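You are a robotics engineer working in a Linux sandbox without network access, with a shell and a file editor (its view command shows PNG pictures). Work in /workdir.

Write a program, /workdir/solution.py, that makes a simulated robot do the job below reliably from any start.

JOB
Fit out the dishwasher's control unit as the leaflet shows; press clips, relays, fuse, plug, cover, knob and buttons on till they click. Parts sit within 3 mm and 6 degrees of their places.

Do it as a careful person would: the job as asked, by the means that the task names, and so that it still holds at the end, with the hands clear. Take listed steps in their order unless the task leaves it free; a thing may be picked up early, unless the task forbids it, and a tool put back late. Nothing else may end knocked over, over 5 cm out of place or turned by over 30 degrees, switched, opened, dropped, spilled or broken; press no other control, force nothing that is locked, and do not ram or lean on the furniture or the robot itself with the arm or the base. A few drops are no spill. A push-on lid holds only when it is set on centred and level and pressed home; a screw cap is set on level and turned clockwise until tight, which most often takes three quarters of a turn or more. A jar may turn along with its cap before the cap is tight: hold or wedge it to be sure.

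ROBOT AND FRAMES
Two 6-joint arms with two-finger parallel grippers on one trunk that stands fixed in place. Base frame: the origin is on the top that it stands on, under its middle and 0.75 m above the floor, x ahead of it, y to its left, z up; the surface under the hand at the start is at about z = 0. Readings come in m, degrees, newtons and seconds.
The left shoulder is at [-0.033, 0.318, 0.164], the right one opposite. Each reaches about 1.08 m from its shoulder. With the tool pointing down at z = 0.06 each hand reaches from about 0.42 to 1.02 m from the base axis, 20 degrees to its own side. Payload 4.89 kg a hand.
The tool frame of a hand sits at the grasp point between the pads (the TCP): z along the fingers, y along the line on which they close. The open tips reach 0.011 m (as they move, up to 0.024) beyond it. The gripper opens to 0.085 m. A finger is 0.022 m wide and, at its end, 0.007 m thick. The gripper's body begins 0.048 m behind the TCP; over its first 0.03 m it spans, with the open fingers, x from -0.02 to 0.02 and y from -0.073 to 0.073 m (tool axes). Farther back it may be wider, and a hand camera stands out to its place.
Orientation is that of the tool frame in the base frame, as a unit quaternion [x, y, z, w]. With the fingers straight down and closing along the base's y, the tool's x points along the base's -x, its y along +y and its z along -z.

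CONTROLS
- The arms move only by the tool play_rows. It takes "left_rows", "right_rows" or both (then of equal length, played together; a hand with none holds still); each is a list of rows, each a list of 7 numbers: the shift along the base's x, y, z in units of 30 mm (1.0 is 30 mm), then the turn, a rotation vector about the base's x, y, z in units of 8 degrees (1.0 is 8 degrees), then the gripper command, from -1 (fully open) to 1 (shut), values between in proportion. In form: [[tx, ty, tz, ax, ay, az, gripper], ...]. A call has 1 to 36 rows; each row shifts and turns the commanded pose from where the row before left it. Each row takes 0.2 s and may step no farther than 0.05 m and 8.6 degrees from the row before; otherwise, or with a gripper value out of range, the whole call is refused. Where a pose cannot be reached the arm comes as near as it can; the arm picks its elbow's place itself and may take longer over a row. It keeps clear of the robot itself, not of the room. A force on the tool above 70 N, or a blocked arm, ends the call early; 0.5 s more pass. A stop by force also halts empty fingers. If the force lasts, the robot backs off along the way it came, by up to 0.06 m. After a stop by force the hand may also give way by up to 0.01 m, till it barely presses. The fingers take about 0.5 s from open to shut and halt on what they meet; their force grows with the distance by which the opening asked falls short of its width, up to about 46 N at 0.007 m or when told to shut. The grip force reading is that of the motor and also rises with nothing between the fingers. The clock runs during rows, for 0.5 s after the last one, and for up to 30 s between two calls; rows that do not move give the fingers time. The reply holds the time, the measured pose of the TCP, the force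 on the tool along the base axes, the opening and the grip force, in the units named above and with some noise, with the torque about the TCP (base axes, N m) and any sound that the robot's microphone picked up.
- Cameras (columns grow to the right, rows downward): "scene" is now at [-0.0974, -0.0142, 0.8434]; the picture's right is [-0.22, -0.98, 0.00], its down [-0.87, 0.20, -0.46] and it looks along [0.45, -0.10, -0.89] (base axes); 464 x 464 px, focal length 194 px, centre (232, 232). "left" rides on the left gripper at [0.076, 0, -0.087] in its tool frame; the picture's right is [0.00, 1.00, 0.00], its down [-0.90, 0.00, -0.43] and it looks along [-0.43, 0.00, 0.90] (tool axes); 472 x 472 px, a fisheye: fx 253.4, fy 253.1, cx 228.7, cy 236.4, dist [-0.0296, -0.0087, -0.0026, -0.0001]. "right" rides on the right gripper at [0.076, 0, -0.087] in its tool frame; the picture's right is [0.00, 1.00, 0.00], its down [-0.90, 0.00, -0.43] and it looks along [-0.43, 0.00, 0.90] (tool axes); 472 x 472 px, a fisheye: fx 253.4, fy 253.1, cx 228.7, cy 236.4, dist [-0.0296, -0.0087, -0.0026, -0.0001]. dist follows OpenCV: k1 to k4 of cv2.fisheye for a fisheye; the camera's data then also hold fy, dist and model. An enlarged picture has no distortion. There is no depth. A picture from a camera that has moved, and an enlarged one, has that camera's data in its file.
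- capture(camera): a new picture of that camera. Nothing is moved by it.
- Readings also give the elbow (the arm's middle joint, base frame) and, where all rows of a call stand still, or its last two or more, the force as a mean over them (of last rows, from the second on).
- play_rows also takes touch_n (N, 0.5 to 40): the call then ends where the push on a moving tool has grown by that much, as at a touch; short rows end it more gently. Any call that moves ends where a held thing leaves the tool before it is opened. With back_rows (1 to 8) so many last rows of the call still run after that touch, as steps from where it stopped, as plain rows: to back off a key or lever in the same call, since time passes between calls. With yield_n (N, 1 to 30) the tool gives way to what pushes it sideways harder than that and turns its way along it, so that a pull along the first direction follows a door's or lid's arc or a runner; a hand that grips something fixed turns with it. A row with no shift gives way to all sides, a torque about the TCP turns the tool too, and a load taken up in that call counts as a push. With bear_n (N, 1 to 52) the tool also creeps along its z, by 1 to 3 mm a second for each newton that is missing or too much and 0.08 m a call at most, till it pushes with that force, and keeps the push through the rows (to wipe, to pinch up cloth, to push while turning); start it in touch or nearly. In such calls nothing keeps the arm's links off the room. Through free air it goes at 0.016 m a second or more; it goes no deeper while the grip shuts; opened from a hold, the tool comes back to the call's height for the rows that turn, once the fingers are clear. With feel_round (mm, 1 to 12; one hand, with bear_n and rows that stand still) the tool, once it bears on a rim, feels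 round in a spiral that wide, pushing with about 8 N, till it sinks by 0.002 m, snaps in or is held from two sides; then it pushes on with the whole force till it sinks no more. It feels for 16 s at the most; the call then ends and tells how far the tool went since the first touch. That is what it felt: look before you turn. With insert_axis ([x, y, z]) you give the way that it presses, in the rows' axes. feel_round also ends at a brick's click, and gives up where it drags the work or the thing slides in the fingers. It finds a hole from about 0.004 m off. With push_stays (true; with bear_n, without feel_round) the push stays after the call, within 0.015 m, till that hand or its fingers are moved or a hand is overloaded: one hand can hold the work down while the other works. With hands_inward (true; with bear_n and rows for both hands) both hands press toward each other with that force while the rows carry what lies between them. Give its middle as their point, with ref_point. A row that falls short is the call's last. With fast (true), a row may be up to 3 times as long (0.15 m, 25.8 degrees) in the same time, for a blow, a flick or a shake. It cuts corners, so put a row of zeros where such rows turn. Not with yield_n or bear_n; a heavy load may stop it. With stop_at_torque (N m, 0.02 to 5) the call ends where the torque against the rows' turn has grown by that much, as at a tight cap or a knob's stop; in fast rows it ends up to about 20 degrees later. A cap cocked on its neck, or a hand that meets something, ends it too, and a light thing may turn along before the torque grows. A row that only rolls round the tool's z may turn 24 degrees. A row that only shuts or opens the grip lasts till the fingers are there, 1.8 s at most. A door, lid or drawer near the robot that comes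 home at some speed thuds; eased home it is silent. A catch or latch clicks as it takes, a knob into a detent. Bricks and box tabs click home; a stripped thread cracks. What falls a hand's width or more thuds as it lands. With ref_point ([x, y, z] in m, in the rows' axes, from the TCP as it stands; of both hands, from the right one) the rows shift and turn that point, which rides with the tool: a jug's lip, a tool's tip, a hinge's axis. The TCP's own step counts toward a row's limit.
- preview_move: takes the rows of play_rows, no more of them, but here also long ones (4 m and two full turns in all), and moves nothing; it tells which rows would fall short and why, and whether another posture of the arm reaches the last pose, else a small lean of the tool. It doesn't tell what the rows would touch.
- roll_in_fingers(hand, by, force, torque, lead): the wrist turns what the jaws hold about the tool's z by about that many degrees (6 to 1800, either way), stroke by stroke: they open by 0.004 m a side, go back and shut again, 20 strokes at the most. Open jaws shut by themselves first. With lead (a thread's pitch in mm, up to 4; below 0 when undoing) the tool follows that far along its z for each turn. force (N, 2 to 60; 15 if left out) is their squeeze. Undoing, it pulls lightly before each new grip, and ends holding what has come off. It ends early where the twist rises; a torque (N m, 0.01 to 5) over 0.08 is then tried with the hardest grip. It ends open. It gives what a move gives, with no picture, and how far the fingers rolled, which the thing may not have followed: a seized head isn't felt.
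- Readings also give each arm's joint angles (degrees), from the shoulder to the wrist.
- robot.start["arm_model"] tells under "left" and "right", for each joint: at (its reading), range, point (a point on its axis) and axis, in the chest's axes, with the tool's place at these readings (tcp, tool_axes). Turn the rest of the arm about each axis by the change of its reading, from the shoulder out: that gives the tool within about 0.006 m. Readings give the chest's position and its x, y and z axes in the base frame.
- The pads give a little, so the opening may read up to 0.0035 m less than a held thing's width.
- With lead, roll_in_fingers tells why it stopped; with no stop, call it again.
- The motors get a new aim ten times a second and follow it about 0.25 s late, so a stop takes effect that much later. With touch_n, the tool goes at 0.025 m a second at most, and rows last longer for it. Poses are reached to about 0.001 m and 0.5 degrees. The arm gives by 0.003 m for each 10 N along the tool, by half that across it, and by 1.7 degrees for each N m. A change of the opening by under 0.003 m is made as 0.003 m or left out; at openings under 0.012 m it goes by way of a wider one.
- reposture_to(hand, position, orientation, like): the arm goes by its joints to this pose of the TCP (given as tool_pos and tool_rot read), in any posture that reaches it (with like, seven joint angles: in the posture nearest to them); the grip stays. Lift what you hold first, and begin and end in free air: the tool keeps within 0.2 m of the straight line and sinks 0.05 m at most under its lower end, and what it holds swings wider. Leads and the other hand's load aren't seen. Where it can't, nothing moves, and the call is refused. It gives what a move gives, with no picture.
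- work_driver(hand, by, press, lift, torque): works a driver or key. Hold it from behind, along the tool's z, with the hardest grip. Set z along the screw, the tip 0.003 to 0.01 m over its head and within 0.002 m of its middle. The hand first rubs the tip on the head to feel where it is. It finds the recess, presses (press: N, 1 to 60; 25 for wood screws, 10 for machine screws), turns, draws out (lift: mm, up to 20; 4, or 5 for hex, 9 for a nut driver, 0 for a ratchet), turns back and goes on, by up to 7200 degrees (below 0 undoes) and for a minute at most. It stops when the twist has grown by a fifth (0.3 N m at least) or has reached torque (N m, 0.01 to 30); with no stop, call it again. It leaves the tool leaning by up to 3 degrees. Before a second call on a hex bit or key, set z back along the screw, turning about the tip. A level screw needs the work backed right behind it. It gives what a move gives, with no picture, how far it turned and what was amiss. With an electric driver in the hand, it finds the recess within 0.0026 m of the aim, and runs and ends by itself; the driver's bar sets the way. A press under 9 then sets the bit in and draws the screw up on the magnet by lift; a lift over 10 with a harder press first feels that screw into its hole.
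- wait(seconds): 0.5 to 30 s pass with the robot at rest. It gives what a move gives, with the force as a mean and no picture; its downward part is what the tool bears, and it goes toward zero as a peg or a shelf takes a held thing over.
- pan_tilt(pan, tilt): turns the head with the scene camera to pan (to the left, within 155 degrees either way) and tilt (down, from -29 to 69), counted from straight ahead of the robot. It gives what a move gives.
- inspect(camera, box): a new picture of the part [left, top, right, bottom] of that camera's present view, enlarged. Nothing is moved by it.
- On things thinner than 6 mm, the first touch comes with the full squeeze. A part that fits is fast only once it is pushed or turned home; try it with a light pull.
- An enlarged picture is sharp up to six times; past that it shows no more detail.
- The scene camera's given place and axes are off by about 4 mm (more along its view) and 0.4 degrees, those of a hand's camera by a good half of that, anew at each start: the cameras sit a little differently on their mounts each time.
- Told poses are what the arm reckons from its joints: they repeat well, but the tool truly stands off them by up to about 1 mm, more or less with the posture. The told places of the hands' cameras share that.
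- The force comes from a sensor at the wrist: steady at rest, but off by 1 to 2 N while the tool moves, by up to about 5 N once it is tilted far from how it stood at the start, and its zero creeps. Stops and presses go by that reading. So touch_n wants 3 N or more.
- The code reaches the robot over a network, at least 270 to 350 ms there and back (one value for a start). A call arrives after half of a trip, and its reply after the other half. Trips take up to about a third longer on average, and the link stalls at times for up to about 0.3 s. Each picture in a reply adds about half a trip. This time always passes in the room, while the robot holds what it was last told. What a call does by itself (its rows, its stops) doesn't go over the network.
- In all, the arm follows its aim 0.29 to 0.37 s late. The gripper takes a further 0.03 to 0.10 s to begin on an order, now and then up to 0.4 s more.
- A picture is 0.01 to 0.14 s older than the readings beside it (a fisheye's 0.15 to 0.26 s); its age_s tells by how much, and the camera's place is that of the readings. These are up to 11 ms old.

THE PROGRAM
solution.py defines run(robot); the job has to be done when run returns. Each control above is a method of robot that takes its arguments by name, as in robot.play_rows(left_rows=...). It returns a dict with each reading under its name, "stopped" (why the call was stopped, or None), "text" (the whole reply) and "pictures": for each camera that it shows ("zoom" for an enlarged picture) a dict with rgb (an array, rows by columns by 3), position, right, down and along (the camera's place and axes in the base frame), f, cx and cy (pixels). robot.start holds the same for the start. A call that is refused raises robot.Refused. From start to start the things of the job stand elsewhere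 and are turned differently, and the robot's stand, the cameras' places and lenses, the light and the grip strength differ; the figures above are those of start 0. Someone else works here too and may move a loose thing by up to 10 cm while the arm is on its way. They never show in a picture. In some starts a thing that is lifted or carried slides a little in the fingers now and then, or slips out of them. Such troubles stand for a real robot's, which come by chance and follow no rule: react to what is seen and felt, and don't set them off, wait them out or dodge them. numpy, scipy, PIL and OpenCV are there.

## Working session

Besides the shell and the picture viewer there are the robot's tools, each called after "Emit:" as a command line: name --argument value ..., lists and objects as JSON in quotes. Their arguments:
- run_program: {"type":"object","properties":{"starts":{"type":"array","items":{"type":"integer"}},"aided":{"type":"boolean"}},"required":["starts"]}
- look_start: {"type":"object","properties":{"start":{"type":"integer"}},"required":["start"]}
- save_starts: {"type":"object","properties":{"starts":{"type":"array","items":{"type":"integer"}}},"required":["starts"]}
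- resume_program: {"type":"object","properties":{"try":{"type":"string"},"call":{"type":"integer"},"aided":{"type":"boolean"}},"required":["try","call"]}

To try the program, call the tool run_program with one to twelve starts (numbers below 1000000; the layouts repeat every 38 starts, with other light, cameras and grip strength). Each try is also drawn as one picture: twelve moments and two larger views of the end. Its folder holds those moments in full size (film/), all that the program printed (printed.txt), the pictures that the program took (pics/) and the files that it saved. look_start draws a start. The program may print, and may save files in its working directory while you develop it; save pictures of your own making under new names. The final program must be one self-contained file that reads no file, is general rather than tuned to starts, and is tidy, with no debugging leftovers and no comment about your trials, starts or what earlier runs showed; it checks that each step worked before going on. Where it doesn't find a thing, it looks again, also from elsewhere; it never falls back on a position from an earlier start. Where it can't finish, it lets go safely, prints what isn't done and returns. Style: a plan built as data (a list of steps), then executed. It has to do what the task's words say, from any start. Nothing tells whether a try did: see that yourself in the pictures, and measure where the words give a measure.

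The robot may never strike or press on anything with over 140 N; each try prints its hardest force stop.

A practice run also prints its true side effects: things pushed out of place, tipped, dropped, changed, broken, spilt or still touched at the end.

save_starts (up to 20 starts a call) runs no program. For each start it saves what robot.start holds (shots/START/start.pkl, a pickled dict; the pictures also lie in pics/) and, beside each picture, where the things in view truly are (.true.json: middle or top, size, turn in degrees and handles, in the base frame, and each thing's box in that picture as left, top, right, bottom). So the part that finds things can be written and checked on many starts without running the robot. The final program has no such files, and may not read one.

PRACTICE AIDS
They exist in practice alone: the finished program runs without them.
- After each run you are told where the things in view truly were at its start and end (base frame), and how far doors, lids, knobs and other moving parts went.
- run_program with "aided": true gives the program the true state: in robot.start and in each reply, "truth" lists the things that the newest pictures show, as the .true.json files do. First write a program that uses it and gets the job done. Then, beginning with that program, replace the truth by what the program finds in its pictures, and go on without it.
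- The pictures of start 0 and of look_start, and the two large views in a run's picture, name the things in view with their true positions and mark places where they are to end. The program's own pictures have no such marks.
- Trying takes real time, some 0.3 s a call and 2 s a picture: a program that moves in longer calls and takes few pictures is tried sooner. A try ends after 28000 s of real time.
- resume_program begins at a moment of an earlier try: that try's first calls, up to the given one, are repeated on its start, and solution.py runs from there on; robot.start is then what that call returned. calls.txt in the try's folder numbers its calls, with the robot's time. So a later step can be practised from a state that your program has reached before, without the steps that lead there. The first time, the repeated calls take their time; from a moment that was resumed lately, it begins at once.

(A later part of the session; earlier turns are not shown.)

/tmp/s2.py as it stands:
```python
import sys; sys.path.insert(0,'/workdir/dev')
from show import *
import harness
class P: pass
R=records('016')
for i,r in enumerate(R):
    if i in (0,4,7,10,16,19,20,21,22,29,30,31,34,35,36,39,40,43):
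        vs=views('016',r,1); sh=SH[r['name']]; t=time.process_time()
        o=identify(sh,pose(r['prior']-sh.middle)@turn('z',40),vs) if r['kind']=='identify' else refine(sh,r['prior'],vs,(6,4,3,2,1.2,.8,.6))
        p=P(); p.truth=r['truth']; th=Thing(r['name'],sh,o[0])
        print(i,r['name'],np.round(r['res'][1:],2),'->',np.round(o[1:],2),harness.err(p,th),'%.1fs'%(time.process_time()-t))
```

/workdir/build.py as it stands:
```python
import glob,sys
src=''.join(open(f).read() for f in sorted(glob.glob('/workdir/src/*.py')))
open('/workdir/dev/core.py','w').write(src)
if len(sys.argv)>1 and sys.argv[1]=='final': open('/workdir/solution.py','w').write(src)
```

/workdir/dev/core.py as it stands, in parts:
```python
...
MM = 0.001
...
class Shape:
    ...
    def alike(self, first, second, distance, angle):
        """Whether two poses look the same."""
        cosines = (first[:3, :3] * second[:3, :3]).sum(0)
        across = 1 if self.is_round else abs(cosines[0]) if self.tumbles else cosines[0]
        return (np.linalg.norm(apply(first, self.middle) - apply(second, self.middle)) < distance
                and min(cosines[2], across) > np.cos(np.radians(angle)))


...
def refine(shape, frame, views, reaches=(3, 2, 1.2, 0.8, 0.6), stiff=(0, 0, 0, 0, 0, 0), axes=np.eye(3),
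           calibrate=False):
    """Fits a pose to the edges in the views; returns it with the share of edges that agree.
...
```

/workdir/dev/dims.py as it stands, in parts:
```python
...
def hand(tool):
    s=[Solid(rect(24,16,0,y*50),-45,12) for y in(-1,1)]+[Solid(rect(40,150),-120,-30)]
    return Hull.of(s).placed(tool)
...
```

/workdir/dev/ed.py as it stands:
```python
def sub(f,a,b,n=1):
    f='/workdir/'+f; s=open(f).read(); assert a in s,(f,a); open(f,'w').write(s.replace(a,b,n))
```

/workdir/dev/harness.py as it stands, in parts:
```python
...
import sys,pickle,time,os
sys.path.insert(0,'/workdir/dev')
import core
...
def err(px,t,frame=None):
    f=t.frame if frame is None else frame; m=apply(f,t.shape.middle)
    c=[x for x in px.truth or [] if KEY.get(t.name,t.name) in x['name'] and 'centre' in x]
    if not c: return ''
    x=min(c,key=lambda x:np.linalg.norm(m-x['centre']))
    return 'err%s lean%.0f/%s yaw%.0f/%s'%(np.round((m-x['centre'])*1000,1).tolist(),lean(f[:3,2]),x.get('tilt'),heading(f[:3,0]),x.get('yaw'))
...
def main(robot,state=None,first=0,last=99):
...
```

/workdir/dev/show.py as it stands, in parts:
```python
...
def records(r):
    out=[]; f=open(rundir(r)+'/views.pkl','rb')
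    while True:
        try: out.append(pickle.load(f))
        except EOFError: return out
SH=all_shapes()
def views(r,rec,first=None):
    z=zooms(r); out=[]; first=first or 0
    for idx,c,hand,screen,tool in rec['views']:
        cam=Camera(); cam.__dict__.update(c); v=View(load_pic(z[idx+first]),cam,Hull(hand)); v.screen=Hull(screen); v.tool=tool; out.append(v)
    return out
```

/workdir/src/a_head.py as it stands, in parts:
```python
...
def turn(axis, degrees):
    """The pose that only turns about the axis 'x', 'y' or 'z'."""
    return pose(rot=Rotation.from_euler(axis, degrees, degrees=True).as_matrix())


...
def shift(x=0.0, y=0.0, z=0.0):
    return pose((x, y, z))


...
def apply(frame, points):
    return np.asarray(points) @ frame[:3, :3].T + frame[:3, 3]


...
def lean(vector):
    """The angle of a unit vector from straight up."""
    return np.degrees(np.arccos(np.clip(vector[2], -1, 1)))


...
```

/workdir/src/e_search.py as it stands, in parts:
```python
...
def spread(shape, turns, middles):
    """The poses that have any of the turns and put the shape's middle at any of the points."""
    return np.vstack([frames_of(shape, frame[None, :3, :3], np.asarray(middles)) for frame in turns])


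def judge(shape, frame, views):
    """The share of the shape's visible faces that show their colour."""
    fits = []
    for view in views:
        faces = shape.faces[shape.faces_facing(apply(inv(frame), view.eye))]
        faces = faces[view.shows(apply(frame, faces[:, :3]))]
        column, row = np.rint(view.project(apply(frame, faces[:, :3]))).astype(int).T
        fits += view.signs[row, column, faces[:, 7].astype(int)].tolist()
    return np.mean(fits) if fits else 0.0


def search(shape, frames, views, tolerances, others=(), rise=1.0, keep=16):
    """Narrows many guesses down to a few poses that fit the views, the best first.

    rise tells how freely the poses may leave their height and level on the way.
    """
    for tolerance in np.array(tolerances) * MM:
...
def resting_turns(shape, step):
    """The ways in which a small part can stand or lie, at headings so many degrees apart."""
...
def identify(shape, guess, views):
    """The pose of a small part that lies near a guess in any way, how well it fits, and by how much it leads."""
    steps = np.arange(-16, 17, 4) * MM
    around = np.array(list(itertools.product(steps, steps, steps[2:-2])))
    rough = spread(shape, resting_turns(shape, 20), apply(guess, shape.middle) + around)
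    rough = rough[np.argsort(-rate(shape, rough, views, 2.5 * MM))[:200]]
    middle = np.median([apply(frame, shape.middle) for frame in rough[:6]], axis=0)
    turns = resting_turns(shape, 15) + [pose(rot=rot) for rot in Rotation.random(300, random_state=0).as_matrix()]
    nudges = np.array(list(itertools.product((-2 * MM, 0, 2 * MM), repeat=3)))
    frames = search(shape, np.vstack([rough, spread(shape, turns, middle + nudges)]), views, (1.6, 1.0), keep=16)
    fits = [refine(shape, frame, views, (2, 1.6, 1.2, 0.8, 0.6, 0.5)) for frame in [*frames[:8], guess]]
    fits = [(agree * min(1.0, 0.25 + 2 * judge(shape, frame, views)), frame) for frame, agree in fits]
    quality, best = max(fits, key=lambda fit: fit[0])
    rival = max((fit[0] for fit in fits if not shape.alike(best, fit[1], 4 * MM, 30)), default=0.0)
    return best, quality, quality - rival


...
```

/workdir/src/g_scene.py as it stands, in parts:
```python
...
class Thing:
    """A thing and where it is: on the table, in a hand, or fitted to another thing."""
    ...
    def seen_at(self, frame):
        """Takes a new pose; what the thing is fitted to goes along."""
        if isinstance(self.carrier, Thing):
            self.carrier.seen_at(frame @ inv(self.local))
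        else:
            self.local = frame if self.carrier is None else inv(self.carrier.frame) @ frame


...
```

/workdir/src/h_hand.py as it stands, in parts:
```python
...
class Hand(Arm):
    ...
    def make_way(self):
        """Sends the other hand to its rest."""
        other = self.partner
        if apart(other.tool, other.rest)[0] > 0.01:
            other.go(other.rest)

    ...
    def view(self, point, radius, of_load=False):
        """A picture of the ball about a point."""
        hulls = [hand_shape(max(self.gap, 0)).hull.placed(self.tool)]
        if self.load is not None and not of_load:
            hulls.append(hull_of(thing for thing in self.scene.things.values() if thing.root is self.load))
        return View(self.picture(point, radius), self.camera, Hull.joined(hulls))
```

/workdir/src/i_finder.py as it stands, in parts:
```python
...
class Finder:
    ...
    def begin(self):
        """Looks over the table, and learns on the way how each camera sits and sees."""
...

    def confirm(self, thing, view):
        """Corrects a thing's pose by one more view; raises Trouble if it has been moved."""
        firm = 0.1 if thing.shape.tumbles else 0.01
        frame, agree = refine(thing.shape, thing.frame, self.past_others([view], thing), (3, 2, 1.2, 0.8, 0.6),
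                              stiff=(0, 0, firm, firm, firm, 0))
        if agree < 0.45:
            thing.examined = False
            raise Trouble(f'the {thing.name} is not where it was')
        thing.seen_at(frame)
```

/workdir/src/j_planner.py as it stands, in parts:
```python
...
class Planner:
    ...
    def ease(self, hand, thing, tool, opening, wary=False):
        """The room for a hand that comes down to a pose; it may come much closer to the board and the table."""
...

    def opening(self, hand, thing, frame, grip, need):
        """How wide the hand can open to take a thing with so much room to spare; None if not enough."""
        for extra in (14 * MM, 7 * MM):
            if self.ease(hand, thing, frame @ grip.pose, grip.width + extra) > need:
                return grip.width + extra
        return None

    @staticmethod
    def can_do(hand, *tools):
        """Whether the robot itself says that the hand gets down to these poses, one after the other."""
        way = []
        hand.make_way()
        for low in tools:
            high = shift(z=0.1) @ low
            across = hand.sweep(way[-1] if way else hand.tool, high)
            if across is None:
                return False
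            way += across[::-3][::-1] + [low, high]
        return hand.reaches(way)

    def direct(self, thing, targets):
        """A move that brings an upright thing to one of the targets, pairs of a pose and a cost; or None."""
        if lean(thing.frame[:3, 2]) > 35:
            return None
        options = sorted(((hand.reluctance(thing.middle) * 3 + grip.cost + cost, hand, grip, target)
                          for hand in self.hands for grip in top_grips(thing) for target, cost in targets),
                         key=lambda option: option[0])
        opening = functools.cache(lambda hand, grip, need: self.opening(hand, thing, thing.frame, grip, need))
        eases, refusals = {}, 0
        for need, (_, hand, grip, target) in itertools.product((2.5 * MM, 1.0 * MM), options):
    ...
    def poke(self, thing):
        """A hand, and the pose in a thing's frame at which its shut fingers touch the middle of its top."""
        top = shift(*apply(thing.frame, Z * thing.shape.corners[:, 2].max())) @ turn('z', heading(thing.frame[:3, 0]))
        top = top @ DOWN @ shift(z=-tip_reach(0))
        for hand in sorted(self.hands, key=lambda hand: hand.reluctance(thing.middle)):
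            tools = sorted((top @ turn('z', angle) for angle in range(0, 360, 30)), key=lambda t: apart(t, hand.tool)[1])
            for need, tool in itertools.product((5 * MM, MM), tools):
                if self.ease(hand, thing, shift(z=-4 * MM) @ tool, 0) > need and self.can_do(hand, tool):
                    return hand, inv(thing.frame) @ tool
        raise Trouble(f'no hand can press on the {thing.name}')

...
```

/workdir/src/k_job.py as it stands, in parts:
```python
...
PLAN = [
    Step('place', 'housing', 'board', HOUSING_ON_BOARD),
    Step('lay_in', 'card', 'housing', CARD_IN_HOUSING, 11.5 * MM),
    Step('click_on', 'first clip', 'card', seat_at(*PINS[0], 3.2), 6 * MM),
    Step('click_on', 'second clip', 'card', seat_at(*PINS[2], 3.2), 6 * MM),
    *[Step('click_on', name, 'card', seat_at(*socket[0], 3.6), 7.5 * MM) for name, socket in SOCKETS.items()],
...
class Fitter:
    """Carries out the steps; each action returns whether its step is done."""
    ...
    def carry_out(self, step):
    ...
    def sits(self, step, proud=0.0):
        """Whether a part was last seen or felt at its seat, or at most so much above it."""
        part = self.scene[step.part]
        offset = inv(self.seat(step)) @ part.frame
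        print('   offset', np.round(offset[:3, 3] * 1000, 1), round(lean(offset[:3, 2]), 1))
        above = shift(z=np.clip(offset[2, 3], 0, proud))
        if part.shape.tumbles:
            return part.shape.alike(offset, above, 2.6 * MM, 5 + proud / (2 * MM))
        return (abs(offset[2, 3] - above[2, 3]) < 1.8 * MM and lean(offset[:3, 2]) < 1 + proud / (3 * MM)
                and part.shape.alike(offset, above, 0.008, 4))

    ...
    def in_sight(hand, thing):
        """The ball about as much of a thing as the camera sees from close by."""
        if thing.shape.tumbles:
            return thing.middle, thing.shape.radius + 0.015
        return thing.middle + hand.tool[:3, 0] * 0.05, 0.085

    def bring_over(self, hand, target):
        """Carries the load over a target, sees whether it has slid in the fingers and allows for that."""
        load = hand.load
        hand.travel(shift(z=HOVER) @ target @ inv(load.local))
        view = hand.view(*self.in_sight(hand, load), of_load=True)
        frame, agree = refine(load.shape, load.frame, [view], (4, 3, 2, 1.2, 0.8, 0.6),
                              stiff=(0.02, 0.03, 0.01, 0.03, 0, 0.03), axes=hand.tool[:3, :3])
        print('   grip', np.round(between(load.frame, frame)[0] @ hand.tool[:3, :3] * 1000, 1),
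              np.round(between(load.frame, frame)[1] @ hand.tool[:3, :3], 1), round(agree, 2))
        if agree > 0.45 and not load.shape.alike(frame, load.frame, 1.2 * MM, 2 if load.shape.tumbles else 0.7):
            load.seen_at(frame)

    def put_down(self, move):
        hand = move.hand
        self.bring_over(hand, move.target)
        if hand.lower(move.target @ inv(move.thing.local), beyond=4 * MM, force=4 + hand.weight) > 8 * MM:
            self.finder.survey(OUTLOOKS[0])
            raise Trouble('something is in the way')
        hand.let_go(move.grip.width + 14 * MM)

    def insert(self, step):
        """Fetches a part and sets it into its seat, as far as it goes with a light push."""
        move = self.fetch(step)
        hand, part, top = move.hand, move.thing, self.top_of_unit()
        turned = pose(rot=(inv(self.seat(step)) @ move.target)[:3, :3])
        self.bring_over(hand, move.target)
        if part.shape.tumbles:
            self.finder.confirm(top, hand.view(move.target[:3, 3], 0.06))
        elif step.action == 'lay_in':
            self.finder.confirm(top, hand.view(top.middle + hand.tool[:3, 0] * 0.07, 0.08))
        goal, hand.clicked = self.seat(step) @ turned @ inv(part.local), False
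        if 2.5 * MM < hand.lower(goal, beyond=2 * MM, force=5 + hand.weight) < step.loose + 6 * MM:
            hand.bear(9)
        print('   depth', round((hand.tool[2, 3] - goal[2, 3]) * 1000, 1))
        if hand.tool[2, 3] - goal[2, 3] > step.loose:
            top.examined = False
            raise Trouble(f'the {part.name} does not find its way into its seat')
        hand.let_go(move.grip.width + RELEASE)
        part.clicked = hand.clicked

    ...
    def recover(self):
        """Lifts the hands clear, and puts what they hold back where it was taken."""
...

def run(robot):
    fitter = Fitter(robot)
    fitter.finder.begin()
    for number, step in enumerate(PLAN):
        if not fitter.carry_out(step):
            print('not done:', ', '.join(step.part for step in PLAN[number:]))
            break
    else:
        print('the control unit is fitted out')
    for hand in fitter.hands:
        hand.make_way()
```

View /workdir/v/a.png

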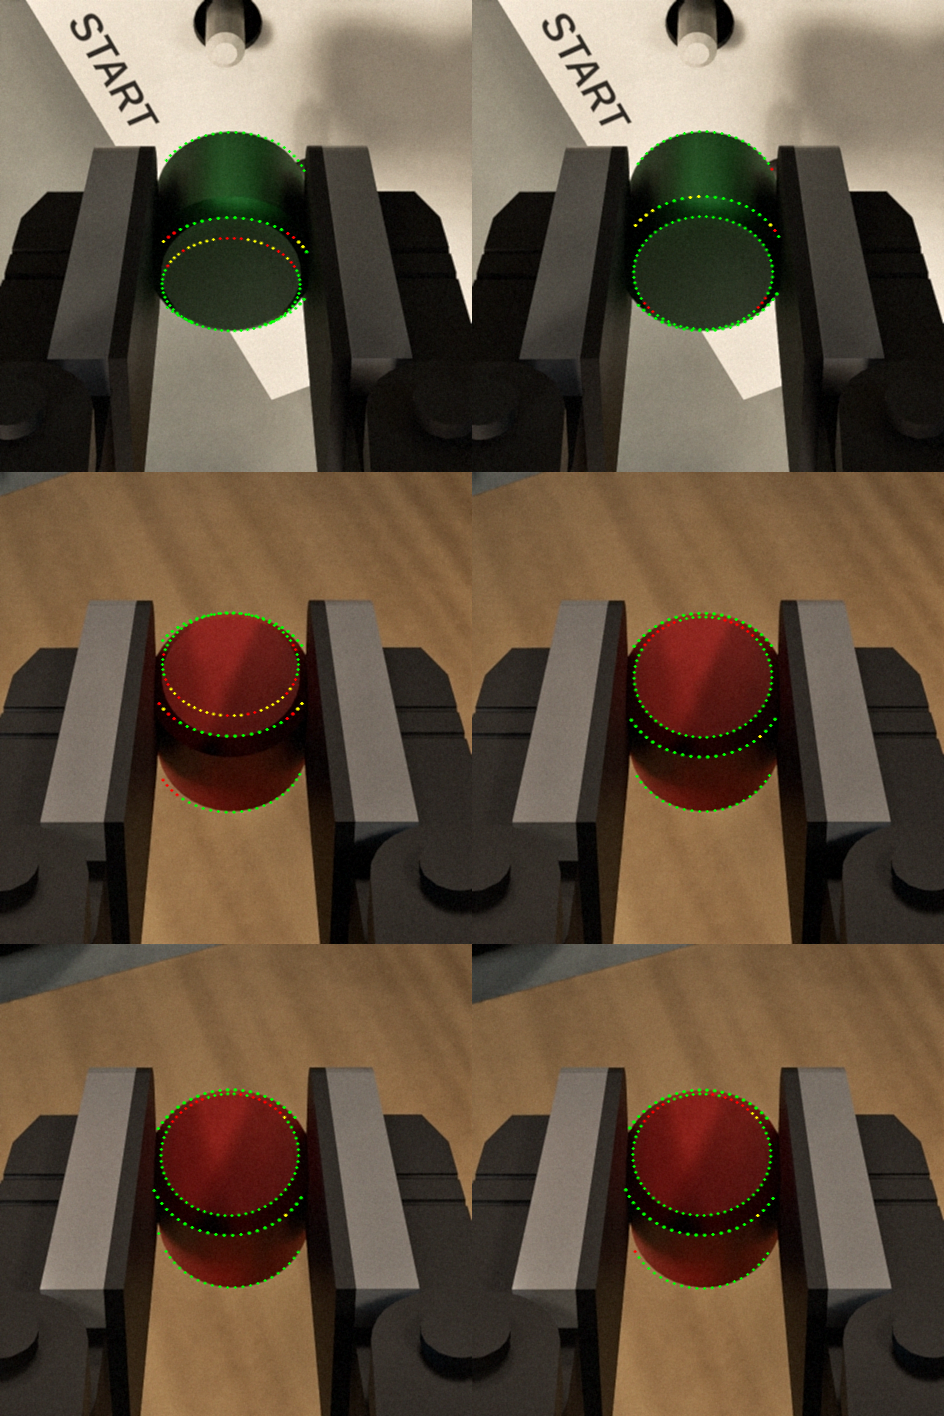

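```bash
cd /workdir && cat > /tmp/e1.py <<'E'
import sys; sys.path.insert(0,'/workdir/dev')
from ed import sub
sub('src/e_search.py','''    fits = [refine(shape, frame, views, (2, 1.6, 1.2, 0.8, 0.6, 0.5)) for frame in [*frames[:8], guess]]
    fits = [(agree * min(1.0, 0.25 + 2 * judge(shape, frame, views)), frame) for frame, agree in fits]
    quality, best = max(fits, key=lambda fit: fit[0])
    rival''','''    fits = []

    def best_with(starts):
        for start in starts:
            frame, agree = refine(shape, start, views, (2, 1.6, 1.2, 0.8, 0.6, 0.5))
            fits.append((agree * min(1.0, 0.25 + 2 * judge(shape, frame, views)), frame))
        return max(fits, key=lambda fit: fit[0])

    quality, best = best_with([*frames[:6], guess])
    if quality < 0.85:
        turns = resting_turns(shape, 20) if shape.is_round else [best @ frame for frame in resting_turns(shape, 90)]
        quality, best = best_with(spread(shape, turns, [apply(best, shape.middle)]))
    quality, best = best_with(spread(shape, [best @ turn('x', 180)], [apply(best, shape.middle)]))
    rival''')
sub('src/j_planner.py','''            for need, tool in itertools.product((5 * MM, MM), tools):
                if self.ease(hand, thing, shift(z=-4 * MM) @ tool, 0) > need and self.can_do(hand, tool):''','''            for need, tool in itertools.product((3.5 * MM, MM), tools):
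                if self.ease(hand, thing, tool, 0) > need and self.can_do(hand, tool):''')
sub('src/i_finder.py','''    def confirm(self, thing, view):''','''    @staticmethod
    def follow_load(hand, view):
        """Corrects the pose of what a hand holds, if a view shows that it has slid in the fingers."""
        load, axes, small = hand.load, hand.tool[:3, :3], hand.load.shape.tumbles
        frame, agree = refine(load.shape, load.frame, [view], (1.6, 1.2, 0.8, 0.6), (0.02, 0.03, 0.01, 1, 1, 1), axes)
        fits = [(frame, agree + 0.07 * small)]
        for drop, angle in itertools.product((0, 3, 6), (0, -12, 12) if small else (0, -3, 3)):
            start = shift(z=-drop * MM) @ hand.tool @ turn('y', angle) @ load.local
            fits.append(refine(load.shape, start, [view], (2, 1.6, 1.2, 0.8, 0.6) if small else (4, 3, 2, 1.2, 0.8, 0.6),
                               (0.02, 0.03, 0.01, 0.03, 0, 0.03), axes))
        frame, agree = max(fits, key=lambda fit: fit[1])
        if agree > 0.45 and not load.shape.alike(frame, load.frame, 1.2 * MM, 2 if small else 0.7):
            load.seen_at(frame)

    def confirm(self, thing, view):''')
s=open('/workdir/src/k_job.py').read()
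a=s.index("        view = hand.view(*self.in_sight(hand, load), of_load=True)"); b=s.index("    def put_down")
s=s[:a]+"        self.finder.follow_load(hand, hand.view(*self.in_sight(hand, load), of_load=True))\n\n"+s[b:]
s=s.replace("        print('   offset', np.round(offset[:3, 3] * 1000, 1), round(lean(offset[:3, 2]), 1))\n","")
s=s.replace("        print('   depth', round((hand.tool[2, 3] - goal[2, 3]) * 1000, 1))\n","")
open('/workdir/src/k_job.py','w').write(s)
E
python /tmp/e1.py && python build.py && python /tmp/s2.py && cat > /tmp/a5.py <<'E'
import sys; sys.path.insert(0,'/workdir/dev')
from show import *
import harness
class P: pass
R=records('022')
for i,r in enumerate(R):
    if r['kind']=='identify':
        vs=views('022',r,1); sh=SH[r['name']]; t=time.process_time()
        o=identify(sh,r['prior'],vs)
        p=P(); p.truth=r['truth']; th=Thing(r['name'],sh,o[0])
        print(i,r['name'],np.round(r['res'][1:],2),'->',np.round(o[1:],2),harness.err(p,th),'%.1fs'%(time.process_time()-t))
E
python /tmp/a5.py
```

```text
0 first clip [0.92 0.92] -> [0.93 0.25] err[-0.3, -0.1, 0.1] lean0/0 yaw-40/-37.0 1.3s
4 first clip [0.9 0.9] -> [0.92 0.23] err[-0.5, 0.1, -0.2] lean0/0 yaw161/-37.0 1.2s
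7 first blue relay [0.92 0.52] -> [0.93 0.53] err[-0.5, -0.1, -0.9] lean90/90 yaw-68/-68.0 1.7s
10 first blue relay [0.92 0.46] -> [0.93 0.36] err[-0.2, -0.5, -0.2] lean0/0 yaw-90/-90.0 1.8s
16 first blue relay [0.82 0.27] -> [0.86 0.31] err[-1.8, -0.2, -0.2] lean90/90 yaw73/73.0 1.9s
19 first blue relay [0.72 0.08] -> [0.72 0.11] err[-2.3, 0.7, 2.7] lean0/0 yaw121/120.0 3.3s
20 first blue relay [0.43 0.12] -> [0.76 0.22] err[-1.0, -0.3, 0.9] lean1/0 yaw120/120.0 4.9s
21 first blue relay [0.35 0.  ] -> [0.81 0.2 ] err[-1.3, -0.2, 0.2] lean2/0 yaw120/120.0 3.1s
22 first blue relay [0.77 0.42] -> [0.85 0.27] err[-1.2, -0.1, -0.4] lean2/0 yaw120/120.0 2.0s
29 first blue relay [0.3 0. ] -> [0.94 0.49] err[-0.9, 0.3, -0.0] lean0/0 yaw121/121.0 1.9s
30 first blue relay [0.33 0.  ] -> [0.94 0.51] err[-0.7, 0.3, 0.0] lean0/0 yaw121/121.0 1.8s
31 first blue relay [0.73 0.22] -> [0.8  0.21] err[-0.9, 1.0, -0.4] lean1/0 yaw-58/121.0 3.2s
34 first blue relay [0.1 0. ] -> [0.09 0.  ] err[74.3, -54.5, -0.3] lean98/0 yaw-89/125.0 3.1s
35 first blue relay [0.19 0.02] -> [0.74 0.1 ] err[-0.8, 0.8, -1.0] lean2/0 yaw-54/125.0 3.3s
36 first blue relay [0.22 0.02] -> [0.28 0.02] err[126.8, -504.7, -23.6] lean169/1 yaw127/-89.0 3.2s
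39 first blue relay [0.21 0.04] -> [0.8  0.25] err[-1.0, 0.7, -0.7] lean1/0 yaw126/125.0 3.1s
40 first blue relay [0.13 0.01] -> [0.52 0.14] err[-4.2, 3.1, 3.1] lean3/0 yaw124/125.0 3.3s
43 first blue relay [0.77 0.39] -> [0.87 0.35] err[-1.3, 0.6, -0.7] lean1/0 yaw126/125.0 1.8s
0 first blue relay [0.77 0.22] -> [0.77 0.19] err[-1.9, -0.3, 0.2] lean90/90 yaw74/73.0 3.2s
5 first blue relay [0.93 0.57] -> [0.93 0.57] err[-1.4, 0.1, -0.0] lean1/0 yaw-90/90.0 1.9s
14 orange relay [0.94 0.28] -> [0.94 0.28] err[-0.1, 0.1, -0.6] lean90/90 yaw105/105.0 1.8s
18 orange relay [0.12 0.01] -> [0.12 0.  ] err[-21.2, -90.3, -6.8] lean102/90 yaw103/106.0 3.5s
20 orange relay [0.94 0.33] -> [0.94 0.33] err[-0.9, -0.9, -0.6] lean90/90 yaw106/106.0 1.9s
26 orange relay [0.91 0.21] -> [0.91 0.22] err[-1.6, 0.0, -0.4] lean90/90 yaw121/120.0 1.8s
31 orange relay [0.92 0.28] -> [0.92 0.28] err[-1.4, -0.1, -0.6] lean1/0 yaw150/150.0 1.8s
40 fuse [0.92 0.27] -> [0.92 0.27] err[-0.7, -0.1, -0.5] lean90/90 yaw65/65.0 1.8s
45 fuse [0.83 0.35] -> [0.83 0.3 ] err[-1.4, -0.0, 0.0] lean90/90 yaw60/60.0 2.9s
50 fuse [0.88 0.41] -> [0.88 0.4 ] err[-1.7, -0.1, -0.1] lean1/0 yaw150/150.0 1.6s
59 plug [0.92 0.43] -> [0.92 0.72] err[-0.2, -0.0, 0.0] lean0/0 yaw-90/-90.0 1.6s
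73 knob [0.79 0.79] -> [0.79 0.32] err[-0.2, 0.2, -0.8] lean2/0 yaw-18/-90.0 4.6s
82 green button [0.98 0.98] -> [0.98 0.39] err[-0.2, 0.1, -0.2] lean1/0 yaw155/-90.0 1.8s
91 red button [0.95 0.24] -> [0.95 0.24] err[0.2, -0.4, -0.6] lean180/180 yaw-3/-47.0 3.5s
96 red button [0.53 0.07] -> [0.91 0.17] err[-0.4, -0.7, -0.4] lean90/90 yaw-120/60.0 3.6s
97 red button [0.77 0.29] -> [0.91 0.14] err[-0.5, -0.6, -0.3] lean90/90 yaw-120/60.0 5.2s
102 red button [0.95 0.24] -> [0.95 0.24] err[-0.6, -0.2, -0.7] lean180/180 yaw-2/-3.0 3.6s
107 red button [0.96 0.4 ] -> [0.96 0.23] err[-0.3, -0.5, 0.1] lean90/90 yaw-30/-30.0 1.6s
113 red button [0.96 0.46] -> [0.96 0.21] err[-0.4, -0.0, -0.1] lean90/90 yaw-29/-29.0 1.7s
118 red button [0.96 0.96] -> [0.96 0.36] err[-0.8, -0.3, -1.0] lean1/0 yaw-38/2.0 1.8s
124 red button [0.94 0.94] -> [0.94 0.34] err[-0.6, -0.3, -0.1] lean0/0 yaw-36/2.0 1.8s
```

```bash
cd /workdir && cat > /tmp/e2.py <<'E'
s=open('/workdir/src/k_job.py').read()
a=s.index("def run(robot):")
s=s[:a].rstrip('\n')+'''

    def withdraw(self):
        """Takes both hands clear of the work."""
        for hand in self.hands:
            try:
                hand.make_way()
            except Trouble as trouble:
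                print(trouble)


def run(robot):
    fitter, remaining = Fitter(robot), list(PLAN)
    try:
        fitter.finder.begin()
        while remaining and fitter.carry_out(remaining[0]):
            remaining.pop(0)
    except (Trouble, robot.Refused) as trouble:
        print(trouble)
        fitter.recover()
    fitter.withdraw()
    print('not done: ' + ', '.join(step.part for step in remaining) if remaining else 'the control unit is fitted out')
'''
open('/workdir/src/k_job.py','w').write(s)
E
python /tmp/e2.py; python build.py
cat > solution.py <<'E'
import sys; sys.path.insert(0,'/workdir/dev')
from harness import *
def run(robot): main(robot,last=2)
E
```

```text
(no output)
```

Emit:
run_program --starts '[1,3,13,27]' --aided true

```text
start 1: the program ran to its end; ended at 283 s after 135 calls; force stops 0; side effects: none; picture: runs/023_start1/film.png
truly, at the start (base frame, m): control housing middle [0.231, -0.015, 0.026], turned 171.0 degrees; circuit card middle [0.162, 0.168, 0.035], turned 98.0 degrees; white clip middle [0.429, -0.279, 0.007], turned 84.0 degrees; white clip middle [0.377, -0.293, 0.016], turned -141.0 degrees; blue relay middle [0.381, 0.272, 0.018], turned -23.0 degrees; blue relay middle [0.476, 0.169, 0.009], turned -76.0 degrees; orange relay middle [0.42, 0.14, 0.02], turned 148.0 degrees; fuse middle [0.488, 0.098, 0.007], turned 14.0 degrees; coding plug middle [0.381, -0.027, 0.023], turned -90.0 degrees; control cover middle [0.264, -0.274, 0.036], turned -90.0 degrees; program knob middle [0.381, -0.109, 0.019], turned -90.0 degrees; green button middle [0.381, -0.179, 0.017], turned -90.0 degrees; red button middle [0.438, -0.162, 0.008], turned 56.0 degrees; teal napkin middle [0.419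, -0.506, 0.019], its own corners [[0.491, -0.514, 0.002], [0.465, -0.587, 0.001], [0.424, -0.536, 0.049], [0.442, -0.422, 0.001]], 26% lying open; control unit leaflet middle [0.572, -0.144, 0.133], turned -88.0 degrees; control unit parts board middle [0.306, -0.029, 0.009], turned -90.0 degrees
truly, at the end (base frame, m): control housing middle [0.264, -0.038, 0.028], turned -91.0 degrees; circuit card middle [0.264, -0.056, 0.051], turned -91.0 degrees; white clip middle [0.429, -0.279, 0.007], turned 84.0 degrees; white clip middle [0.377, -0.293, 0.016], turned -141.0 degrees; blue relay middle [0.381, 0.272, 0.018], turned -23.0 degrees; blue relay middle [0.476, 0.169, 0.009], turned -76.0 degrees; orange relay middle [0.42, 0.14, 0.02], turned 148.0 degrees; fuse middle [0.488, 0.098, 0.007], turned 14.0 degrees; coding plug middle [0.381, -0.027, 0.023], turned -90.0 degrees; control cover middle [0.264, -0.274, 0.036], turned -90.0 degrees; program knob middle [0.39, -0.109, 0.019], turned -81.0 degrees; green button middle [0.381, -0.179, 0.017], turned -90.0 degrees; red button middle [0.438, -0.162, 0.008], turned 56.0 degrees; teal napkin middle [0.419, -0.506, 0.019], its own corners [[0.491, -0.514, 0.002], [0.465, -0.587, 0.001], [0.424, -0.536, 0.049], [0.442, -0.422, 0.001]], 26% lying open; green shorts middle [0.502, 0.479, 0.031], its own corners (two of the hem, then the upper outer ends) [[0.543, 0.525, 0.001], [0.436, 0.505, 0.001], [0.424, 0.494, 0.034], [0.499, 0.584, 0.002]], the middle of its top edge [0.422, 0.444, 0.057], 22% lying open
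[40] calib right 0.83 [ 0.68 -0.39  0.05] [ 0.23  0.09 -0.08]
[57] calib left 0.81 [-1.09  0.37 -1.49] [ 0.03 -0.12 -0.02]
[57] SAVED s0
[63] examine housing 2 0.83 err[-0.1, 0.1, -0.5] lean2/1 yaw171/171.0
[71] examine knob 2 [0.76 0.29] err[0.1, -0.1, -0.0] lean0/0 yaw-6/-90.0
[72]   move r knob w32 o46 lean 0>0 up0 to [ 391. -109.    9.] 0.1s
[75]   confirm knob 0.7 err[-0.1, 0.0, -0.0] lean0/0 yaw-9/-90.0
[76]   short -0.1
[82]   short -0.2
[85]   move r housing w6 o20 lean 2>0 up0 to [264. -39.   9.] 0.1s
[89]   confirm housing 0.92 err[-0.5, 0.3, -0.7] lean1/1 yaw171/171.0
[90]   short -0.5
[97]   short -2.4
[105] examine housing 2 0.78 err[-0.1, -0.2, -1.0] lean0/0 yaw-91/-91.0
[105] STEP housing True saved s1 21:17:23 cpu35
[113] examine card 2 0.82 err[0.3, 0.2, -0.5] lean9/9 yaw98/98.0
[114]   move l card w14 o28 lean 9>0 up0 to [264. -55.  23.] 0.1s
[117]   confirm card 0.77 err[0.6, 0.4, 0.0] lean9/9 yaw98/98.0
[118]   short -0.4
[124]   confirm housing 1.04 err[-0.2, -0.4, -0.4] lean0/0 yaw-91/-91.0
[125]   short -0.4
[133] examine card 2 0.83 err[0.1, 0.3, -0.7] lean0/0 yaw-91/-91.0
[133] STEP card True saved s2 21:18:22 cpu36

start 3: the program ran to its end; ended at 778 s after 405 calls; force stops 0; side effects: none; picture: runs/023_start3/film.png
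truly, at the start (base frame, m): control housing middle [0.197, -0.094, 0.025], turned 173.0 degrees; circuit card middle [0.21, 0.123, 0.042], turned 133.0 degrees; white clip middle [0.412, -0.394, 0.016], turned -19.0 degrees; white clip middle [0.367, -0.406, 0.016], turned 96.0 degrees; blue relay middle [0.378, 0.164, 0.019], turned 172.0 degrees; blue relay middle [0.453, 0.071, 0.009], turned 42.0 degrees; orange relay middle [0.454, -0.122, 0.011], turned -83.0 degrees; fuse middle [0.343, -0.232, 0.016], turned 79.0 degrees; coding plug middle [0.385, -0.128, 0.023], turned -90.0 degrees; control cover middle [0.268, -0.375, 0.036], turned -90.0 degrees; program knob middle [0.385, -0.21, 0.019], turned -90.0 degrees; green button middle [0.385, -0.28, 0.017], turned -90.0 degrees; red button middle [0.454, -0.247, 0.008], turned 6.0 degrees; control unit leaflet middle [0.618, -0.131, 0.133], turned -89.0 degrees; teal napkin middle [0.419, -0.606, 0.019], its own corners [[0.491, -0.614, 0.002], [0.465, -0.687, 0.001], [0.424, -0.636, 0.049], [0.442, -0.522, 0.001]], 26% lying open; control unit parts board middle [0.31, -0.13, 0.009], turned -90.0 degrees
truly, at the end (base frame, m): control housing middle [0.269, -0.12, 0.028], turned -90.0 degrees; circuit card middle [0.212, 0.126, 0.043], turned 133.0 degrees; white clip middle [0.412, -0.394, 0.016], turned -19.0 degrees; white clip middle [0.367, -0.406, 0.016], turned 96.0 degrees; blue relay middle [0.378, 0.163, 0.018], turned 173.0 degrees; blue relay middle [0.453, 0.071, 0.009], turned 42.0 degrees; orange relay middle [0.454, -0.122, 0.011], turned -83.0 degrees; fuse middle [0.386, -0.339, 0.022], turned -30.0 degrees; coding plug middle [0.15, 0.031, 0.012], turned -90.0 degrees; control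 cover middle [0.268, -0.375, 0.036], turned -90.0 degrees; program knob middle [0.39, -0.215, 0.019], turned -96.0 degrees; green button middle [0.385, -0.28, 0.017], turned -90.0 degrees; red button middle [0.454, -0.247, 0.008], turned 6.0 degrees; teal napkin middle [0.419, -0.606, 0.019], its own corners [[0.491, -0.614, 0.002], [0.465, -0.687, 0.001], [0.424, -0.636, 0.049], [0.442, -0.522, 0.001]], 26% lying open; green shorts middle [0.502, 0.379, 0.031], its own corners (two of the hem, then the upper outer ends) [[0.543, 0.425, 0.001], [0.436, 0.405, 0.001], [0.424, 0.394, 0.034], [0.499, 0.484, 0.002]], the middle of its top edge [0.422, 0.344, 0.057], 22% lying open
87] examine housing 2 0.82 err[-0.6, -0.5, -0.6] lean0/0 yaw-90/-90.0
[195] examine card 2 0.8 err[0.7, 0.3, -0.1] lean9/9 yaw133/133.0
[196]   move l card w14 o28 lean 9>0 up0 to [ 268. -137.   24.] 0.0s
[199]   confirm card 0.69 err[1.2, 0.2, -0.5] lean9/9 yaw133/133.0
[200]   short 0.2
card: the housing is not where it was
[209]   short 5.4
[219] examine housing 2 0.82 err[-0.5, -0.2, -0.8] lean0/0 yaw-90/-90.0
[227] examine card 2 0.79 err[0.0, 0.5, 0.0] lean9/9 yaw133/133.0
[228]   move l card w14 o28 lean 9>0 up0 to [ 269. -137.   23.] 0.0s
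[231]   confirm card 0.7 err[0.4, 0.4, -0.4] lean9/9 yaw133/133.0
[232]   short 0.2
card: the housing is not where it was
[241]   short 8.1
[251] examine housing 2 0.83 err[-0.6, -0.3, -0.4] lean0/0 yaw-90/-90.0
[259] examine card 2 0.79 err[-0.0, 0.6, -0.9] lean9/9 yaw133/133.0
[260]   move l card w14 o28 lean 9>0 up0 to [ 268. -137.   24.] 0.0s
[263]   confirm card 0.7 err[0.2, 0.6, -1.5] lean9/9 yaw133/133.0
[264]   short -0.4
card: the housing is not where it was
[273]   short -0.1
[283] examine housing 2 0.84 err[-0.6, -0.5, -0.6] lean0/0 yaw-90/-90.0
[291] examine card 2 0.8 err[0.6, -0.0, 0.3] lean9/9 yaw133/133.0
[292]   move l card w14 o28 lean 9>0 up0 to [ 269. -138.   24.] 0.0s
[295]   confirm card 0.7 err[0.7, -0.1, -0.2] lean9/9 yaw133/133.0
[296]   short -0.2
card: the housing is not where it was
[305]   short 0.0
[315] examine housing 2 0.84 err[-0.5, -0.4, -0.8] lean0/0 yaw-90/-90.0
[323] examine card 2 0.79 err[-0.0, -0.2, -1.0] lean9/9 yaw133/133.0
[324]   move l card w14 o28 lean 9>0 up0 to [ 269. -137.   23.] 0.0s
[327]   confirm card 0.69 err[0.1, 0.0, -1.2] lean9/9 yaw133/133.0
[328]   short 0.1
card: the housing is not where it was
[337]   short 6.0
[347] examine housing 2 0.82 err[-0.7, -0.4, -0.7] lean0/0 yaw-90/-90.0
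[355] examine card 2 0.79 err[0.3, 0.7, -0.5] lean10/10 yaw133/133.0
[356]   move l card w14 o28 lean 10>0 up0 to [ 268. -137.   23.] 0.0s
[359]   confirm card 0.7 err[0.5, 0.6, -0.8] lean9/10 yaw133/133.0
[360]   short 0.3
card: the housing is not where it was
[369]   short -0.1
[379] examine housing 2 0.82 err[-0.5, -0.3, -0.7] lean0/0 yaw-90/-90.0
[387] examine card 2 0.79 err[0.3, -0.1, -0.8] lean10/10 yaw133/133.0
[388]   move l card w14 o28 lean 10>0 up0 to [ 269. -137.   24.] 0.0s
[391]   confirm card 0.69 err[0.8, -0.1, -1.1] lean9/10 yaw133/133.0
[392]   short -0.4
card: the housing is not where it was
[401]   short -0.1
[403] STEP card False saved s2 21:27:24 cpu52

start 13: the program ran to its end; ended at 1626 s after 811 calls; force stops 0; side effects: none; picture: runs/023_start13/film.png
truly, at the start (base frame, m): control housing middle [0.213, -0.082, 0.027], turned 137.0 degrees; circuit card middle [0.221, 0.19, 0.041], turned 2.0 degrees; white clip middle [0.395, -0.403, 0.016], turned 131.0 degrees; white clip middle [0.361, -0.41, 0.016], turned 42.0 degrees; blue relay middle [0.412, 0.178, 0.018], turned 162.0 degrees; blue relay middle [0.446, 0.047, 0.009], turned 38.0 degrees; orange relay middle [0.44, -0.159, 0.015], turned 123.0 degrees; fuse middle [0.449, -0.21, 0.007], turned 70.0 degrees; coding plug middle [0.385, -0.128, 0.023], turned -90.0 degrees; control cover middle [0.268, -0.375, 0.036], turned -90.0 degrees; program knob middle [0.385, -0.21, 0.019], turned -90.0 degrees; green button middle [0.385, -0.28, 0.017], turned -90.0 degrees; red button middle [0.454, -0.289, 0.008], turned 165.0 degrees; control unit leaflet middle [0.586, -0.176, 0.133], turned -88.0 degrees; teal napkin middle [0.42, -0.605, 0.019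], its own corners [[0.491, -0.613, 0.002], [0.465, -0.687, 0.001], [0.424, -0.636, 0.049], [0.442, -0.522, 0.001]], 26% lying open; control unit parts board middle [0.31, -0.13, 0.009], turned -90.0 degrees
truly, at the end (base frame, m): control housing middle [0.213, -0.082, 0.027], turned 137.0 degrees; circuit card middle [0.221, 0.19, 0.041], turned 2.0 degrees; white clip middle [0.395, -0.403, 0.016], turned 131.0 degrees; white clip middle [0.361, -0.41, 0.016], turned 42.0 degrees; blue relay middle [0.412, 0.178, 0.018], turned 162.0 degrees; blue relay middle [0.446, 0.047, 0.009], turned 38.0 degrees; orange relay middle [0.44, -0.159, 0.015], turned 123.0 degrees; fuse middle [0.449, -0.21, 0.007], turned 70.0 degrees; coding plug middle [0.385, -0.128, 0.023], turned -90.0 degrees; control cover middle [0.268, -0.375, 0.036], turned -90.0 degrees; program knob middle [0.385, -0.21, 0.019], turned -90.0 degrees; green button middle [0.385, -0.28, 0.017], turned -90.0 degrees; red button middle [0.454, -0.289, 0.008], turned 165.0 degrees; teal napkin middle [0.42, -0.605, 0.019], its own corners [[0.491, -0.613, 0.002], [0.465, -0.687, 0.001], [0.424, -0.636, 0.049], [0.442, -0.522, 0.001]], 26% lying open; green shorts middle [0.502, 0.379, 0.031], its own corners (two of the hem, then the upper outer ends) [[0.542, 0.425, 0.001], [0.436, 0.406, 0.001], [0.424, 0.394, 0.034], [0.499, 0.484, 0.002]], the middle of its top edge [0.422, 0.344, 0.057], 22% lying open
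[171] examine housing FAILED 0.69 err[-0.9, -0.5, -2.1] lean2/1 yaw137/137.0
[197] examine housing FAILED 0.68 err[-0.9, -0.8, -1.9] lean3/1 yaw137/137.0
[227] examine housing FAILED 0.69 err[-1.0, -0.9, -2.4] lean1/1 yaw137/137.0
[257] examine housing FAILED 0.69 err[-0.9, -0.5, -2.4] lean2/1 yaw137/137.0
housing: the housing is nowhere to be seen
[263] examine housing FAILED 0.69 err[-0.9, -0.5, -2.4] lean2/1 yaw137/137.0
[289] examine housing FAILED 0.7 err[-1.0, -0.6, -1.7] lean3/1 yaw137/137.0
[319] examine housing FAILED 0.68 err[-1.3, -1.1, -2.9] lean1/1 yaw137/137.0
[349] examine housing FAILED 0.69 err[-0.9, -0.6, -2.3] lean2/1 yaw137/137.0
housing: the housing is nowhere to be seen
[355] examine housing FAILED 0.69 err[-0.9, -0.6, -2.3] lean2/1 yaw137/137.0
[381] examine housing FAILED 0.7 err[-0.8, -0.4, -2.2] lean1/1 yaw137/137.0
[411] examine housing FAILED 0.69 err[-1.2, -0.9, -2.4] lean1/1 yaw137/137.0
[441] examine housing FAILED 0.7 err[-0.9, -0.5, -2.2] lean2/1 yaw137/137.0
housing: the housing is nowhere to be seen
[447] examine housing FAILED 0.69 err[-0.9, -0.5, -2.2] lean2/1 yaw137/137.0
[473] examine housing FAILED 0.7 err[-0.9, -0.7, -1.7] lean3/1 yaw137/137.0
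[503] examine housing FAILED 0.7 err[-1.2, -0.9, -2.5] lean1/1 yaw137/137.0
[533] examine housing FAILED 0.7 err[-0.9, -0.4, -2.5] lean2/1 yaw137/137.0
housing: the housing is nowhere to be seen
[539] examine housing FAILED 0.69 err[-0.9, -0.4, -2.5] lean2/1 yaw137/137.0
[565] examine housing FAILED 0.68 err[-0.9, -0.8, -1.7] lean3/1 yaw137/137.0
[595] examine housing FAILED 0.7 err[-1.1, -0.9, -2.3] lean1/1 yaw137/137.0
[625] examine housing FAILED 0.69 err[-0.9, -0.3, -2.5] lean2/1 yaw137/137.0
housing: the housing is nowhere to be seen
[631] examine housing FAILED 0.69 err[-0.9, -0.3, -2.5] lean2/1 yaw137/137.0
[657] examine housing FAILED 0.68 err[-1.0, -0.6, -2.3] lean2/1 yaw137/137.0
[687] examine housing FAILED 0.69 err[-1.1, -0.8, -2.5] lean1/1 yaw137/137.0
[717] examine housing FAILED 0.69 err[-0.9, -0.4, -2.2] lean2/1 yaw137/137.0
housing: the housing is nowhere to be seen
[723] examine housing FAILED 0.68 err[-0.9, -0.4, -2.2] lean2/1 yaw137/137.0
[749] examine housing FAILED 0.69 err[-0.9, -0.7, -1.8] lean3/1 yaw137/137.0
[779] examine housing FAILED 0.69 err[-1.1, -0.9, -2.5] lean1/1 yaw137/137.0
[809] examine housing FAILED 0.68 err[-0.9, -0.4, -2.4] lean2/1 yaw137/137.0
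housing: the housing is nowhere to be seen
[809] STEP housing False saved s1 21:43:51 cpu477

start 27: the program ran to its end; ended at 308 s after 174 calls; force stops 0; side effects: none; picture: runs/023_start27/film.png
truly, at the start (base frame, m): control housing middle [0.195, -0.101, 0.026], turned -49.0 degrees; circuit card middle [0.2, 0.145, 0.041], turned 24.0 degrees; white clip middle [0.452, -0.409, 0.007], turned -63.0 degrees; white clip middle [0.395, -0.441, 0.016], turned 69.0 degrees; blue relay middle [0.424, 0.173, 0.018], turned -143.0 degrees; blue relay middle [0.352, -0.089, 0.018], turned -83.0 degrees; orange relay middle [0.461, -0.113, 0.011], turned 25.0 degrees; fuse middle [0.462, -0.016, 0.007], turned -81.0 degrees; coding plug middle [0.385, -0.128, 0.023], turned -90.0 degrees; control cover middle [0.268, -0.375, 0.036], turned -90.0 degrees; program knob middle [0.385, -0.21, 0.019], turned -90.0 degrees; green button middle [0.385, -0.28, 0.017], turned -90.0 degrees; red button middle [0.482, -0.187, 0.008], turned -83.0 degrees; control unit leaflet middle [0.618, -0.114, 0.133], turned -89.0 degrees; teal napkin middle [0.419, -0.606, 0.019], its own corners [[0.491, -0.614, 0.002], [0.465, -0.687, 0.001], [0.424, -0.636, 0.049], [0.442, -0.522, 0.001]], 26% lying open; control unit parts board middle [0.31, -0.13, 0.009], turned -90.0 degrees
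truly, at the end (base frame, m): control housing middle [0.268, -0.119, 0.028], turned -90.0 degrees; circuit card middle [0.268, -0.136, 0.051], turned -90.0 degrees; white clip middle [0.452, -0.409, 0.007], turned -63.0 degrees; white clip middle [0.395, -0.441, 0.016], turned 69.0 degrees; blue relay middle [0.424, 0.173, 0.018], turned -143.0 degrees; blue relay middle [0.391, -0.355, 0.023], turned -120.0 degrees; orange relay middle [0.461, -0.113, 0.011], turned 25.0 degrees; fuse middle [0.462, -0.016, 0.007], turned -81.0 degrees; coding plug middle [0.385, -0.128, 0.023], turned -90.0 degrees; control cover middle [0.268, -0.375, 0.036], turned -90.0 degrees; program knob middle [0.395, -0.214, 0.019], turned -96.0 degrees; green button middle [0.385, -0.28, 0.017], turned -90.0 degrees; red button middle [0.482, -0.187, 0.008], turned -83.0 degrees; teal napkin middle [0.419, -0.606, 0.019], its own corners [[0.491, -0.614, 0.002], [0.465, -0.687, 0.001], [0.424, -0.636, 0.049], [0.442, -0.522, 0.001]], 26% lying open; green shorts middle [0.502, 0.379, 0.031], its own corners (two of the hem, then the upper outer ends) [[0.543, 0.425, 0.001], [0.436, 0.405, 0.001], [0.424, 0.394, 0.034], [0.499, 0.484, 0.002]], the middle of its top edge [0.422, 0.344, 0.057], 22% lying open
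[47] calib left 0.77 [ 1.66 -2.65 -2.57] [-0.13  0.04  0.31]
[73] calib right 0.77 [ 2.7  -0.57  0.17] [-0.15  0.15 -0.43]
[73] SAVED s0
[79] examine housing 2 0.74 err[0.4, -0.3, -0.9] lean4/4 yaw-48/-49.0
[85] examine first blue relay 2 [0.93 0.32] err[0.9, -0.3, -0.5] lean90/90 yaw-83/-83.0
[91] examine plug 2 [0.86 0.41] err[0.6, -0.7, -0.0] lean0/0 yaw90/-90.0
[92]   move r first blue relay w28 o42 lean 30>60 up0 to [ 390. -355.    9.] 0.1s
[95]   confirm first blue relay 0.94 err[0.7, -0.1, -0.5] lean90/90 yaw-83/-83.0
[96]   short 0.6
[102]   short 0.2
[110] examine knob 2 [0.73 0.26] err[0.2, -0.7, -0.0] lean0/0 yaw4/-90.0
[111]   move r knob w32 o46 lean 0>0 up0 to [ 395. -215.    9.] 0.1s
[114]   confirm knob 0.72 err[-0.2, -0.5, -0.0] lean0/0 yaw6/-90.0
[115]   short -0.1
[121]   short -0.3
[124]   move r housing w6 o20 lean 4>0 up0 to [ 268. -120.    9.] 0.1s
[127]   confirm housing 0.86 err[0.8, -0.6, 0.0] lean4/4 yaw-49/-49.0
[128]   short -0.3
[134]   short -1.4
[142] examine housing 2 0.74 err[0.3, -0.3, -1.0] lean0/0 yaw-90/-90.0
[142] STEP housing True saved s1 21:18:01 cpu40
[150] examine card 2 0.75 err[-0.5, 0.6, -0.3] lean9/9 yaw24/24.0
[151]   move l card w14 o28 lean 9>0 up0 to [ 268. -136.   23.] 0.0s
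[154]   confirm card 0.68 err[-0.4, 0.2, -0.3] lean9/9 yaw24/24.0
[155]   short 0.4
[161]   confirm housing 0.95 err[-0.1, 0.4, -0.1] lean0/0 yaw-90/-90.0
[162]   short 0.3
[172] examine card 2 0.71 err[0.5, -0.3, -0.3] lean0/0 yaw-90/-90.0
[172] STEP card True saved s2 21:18:59 cpu41
```

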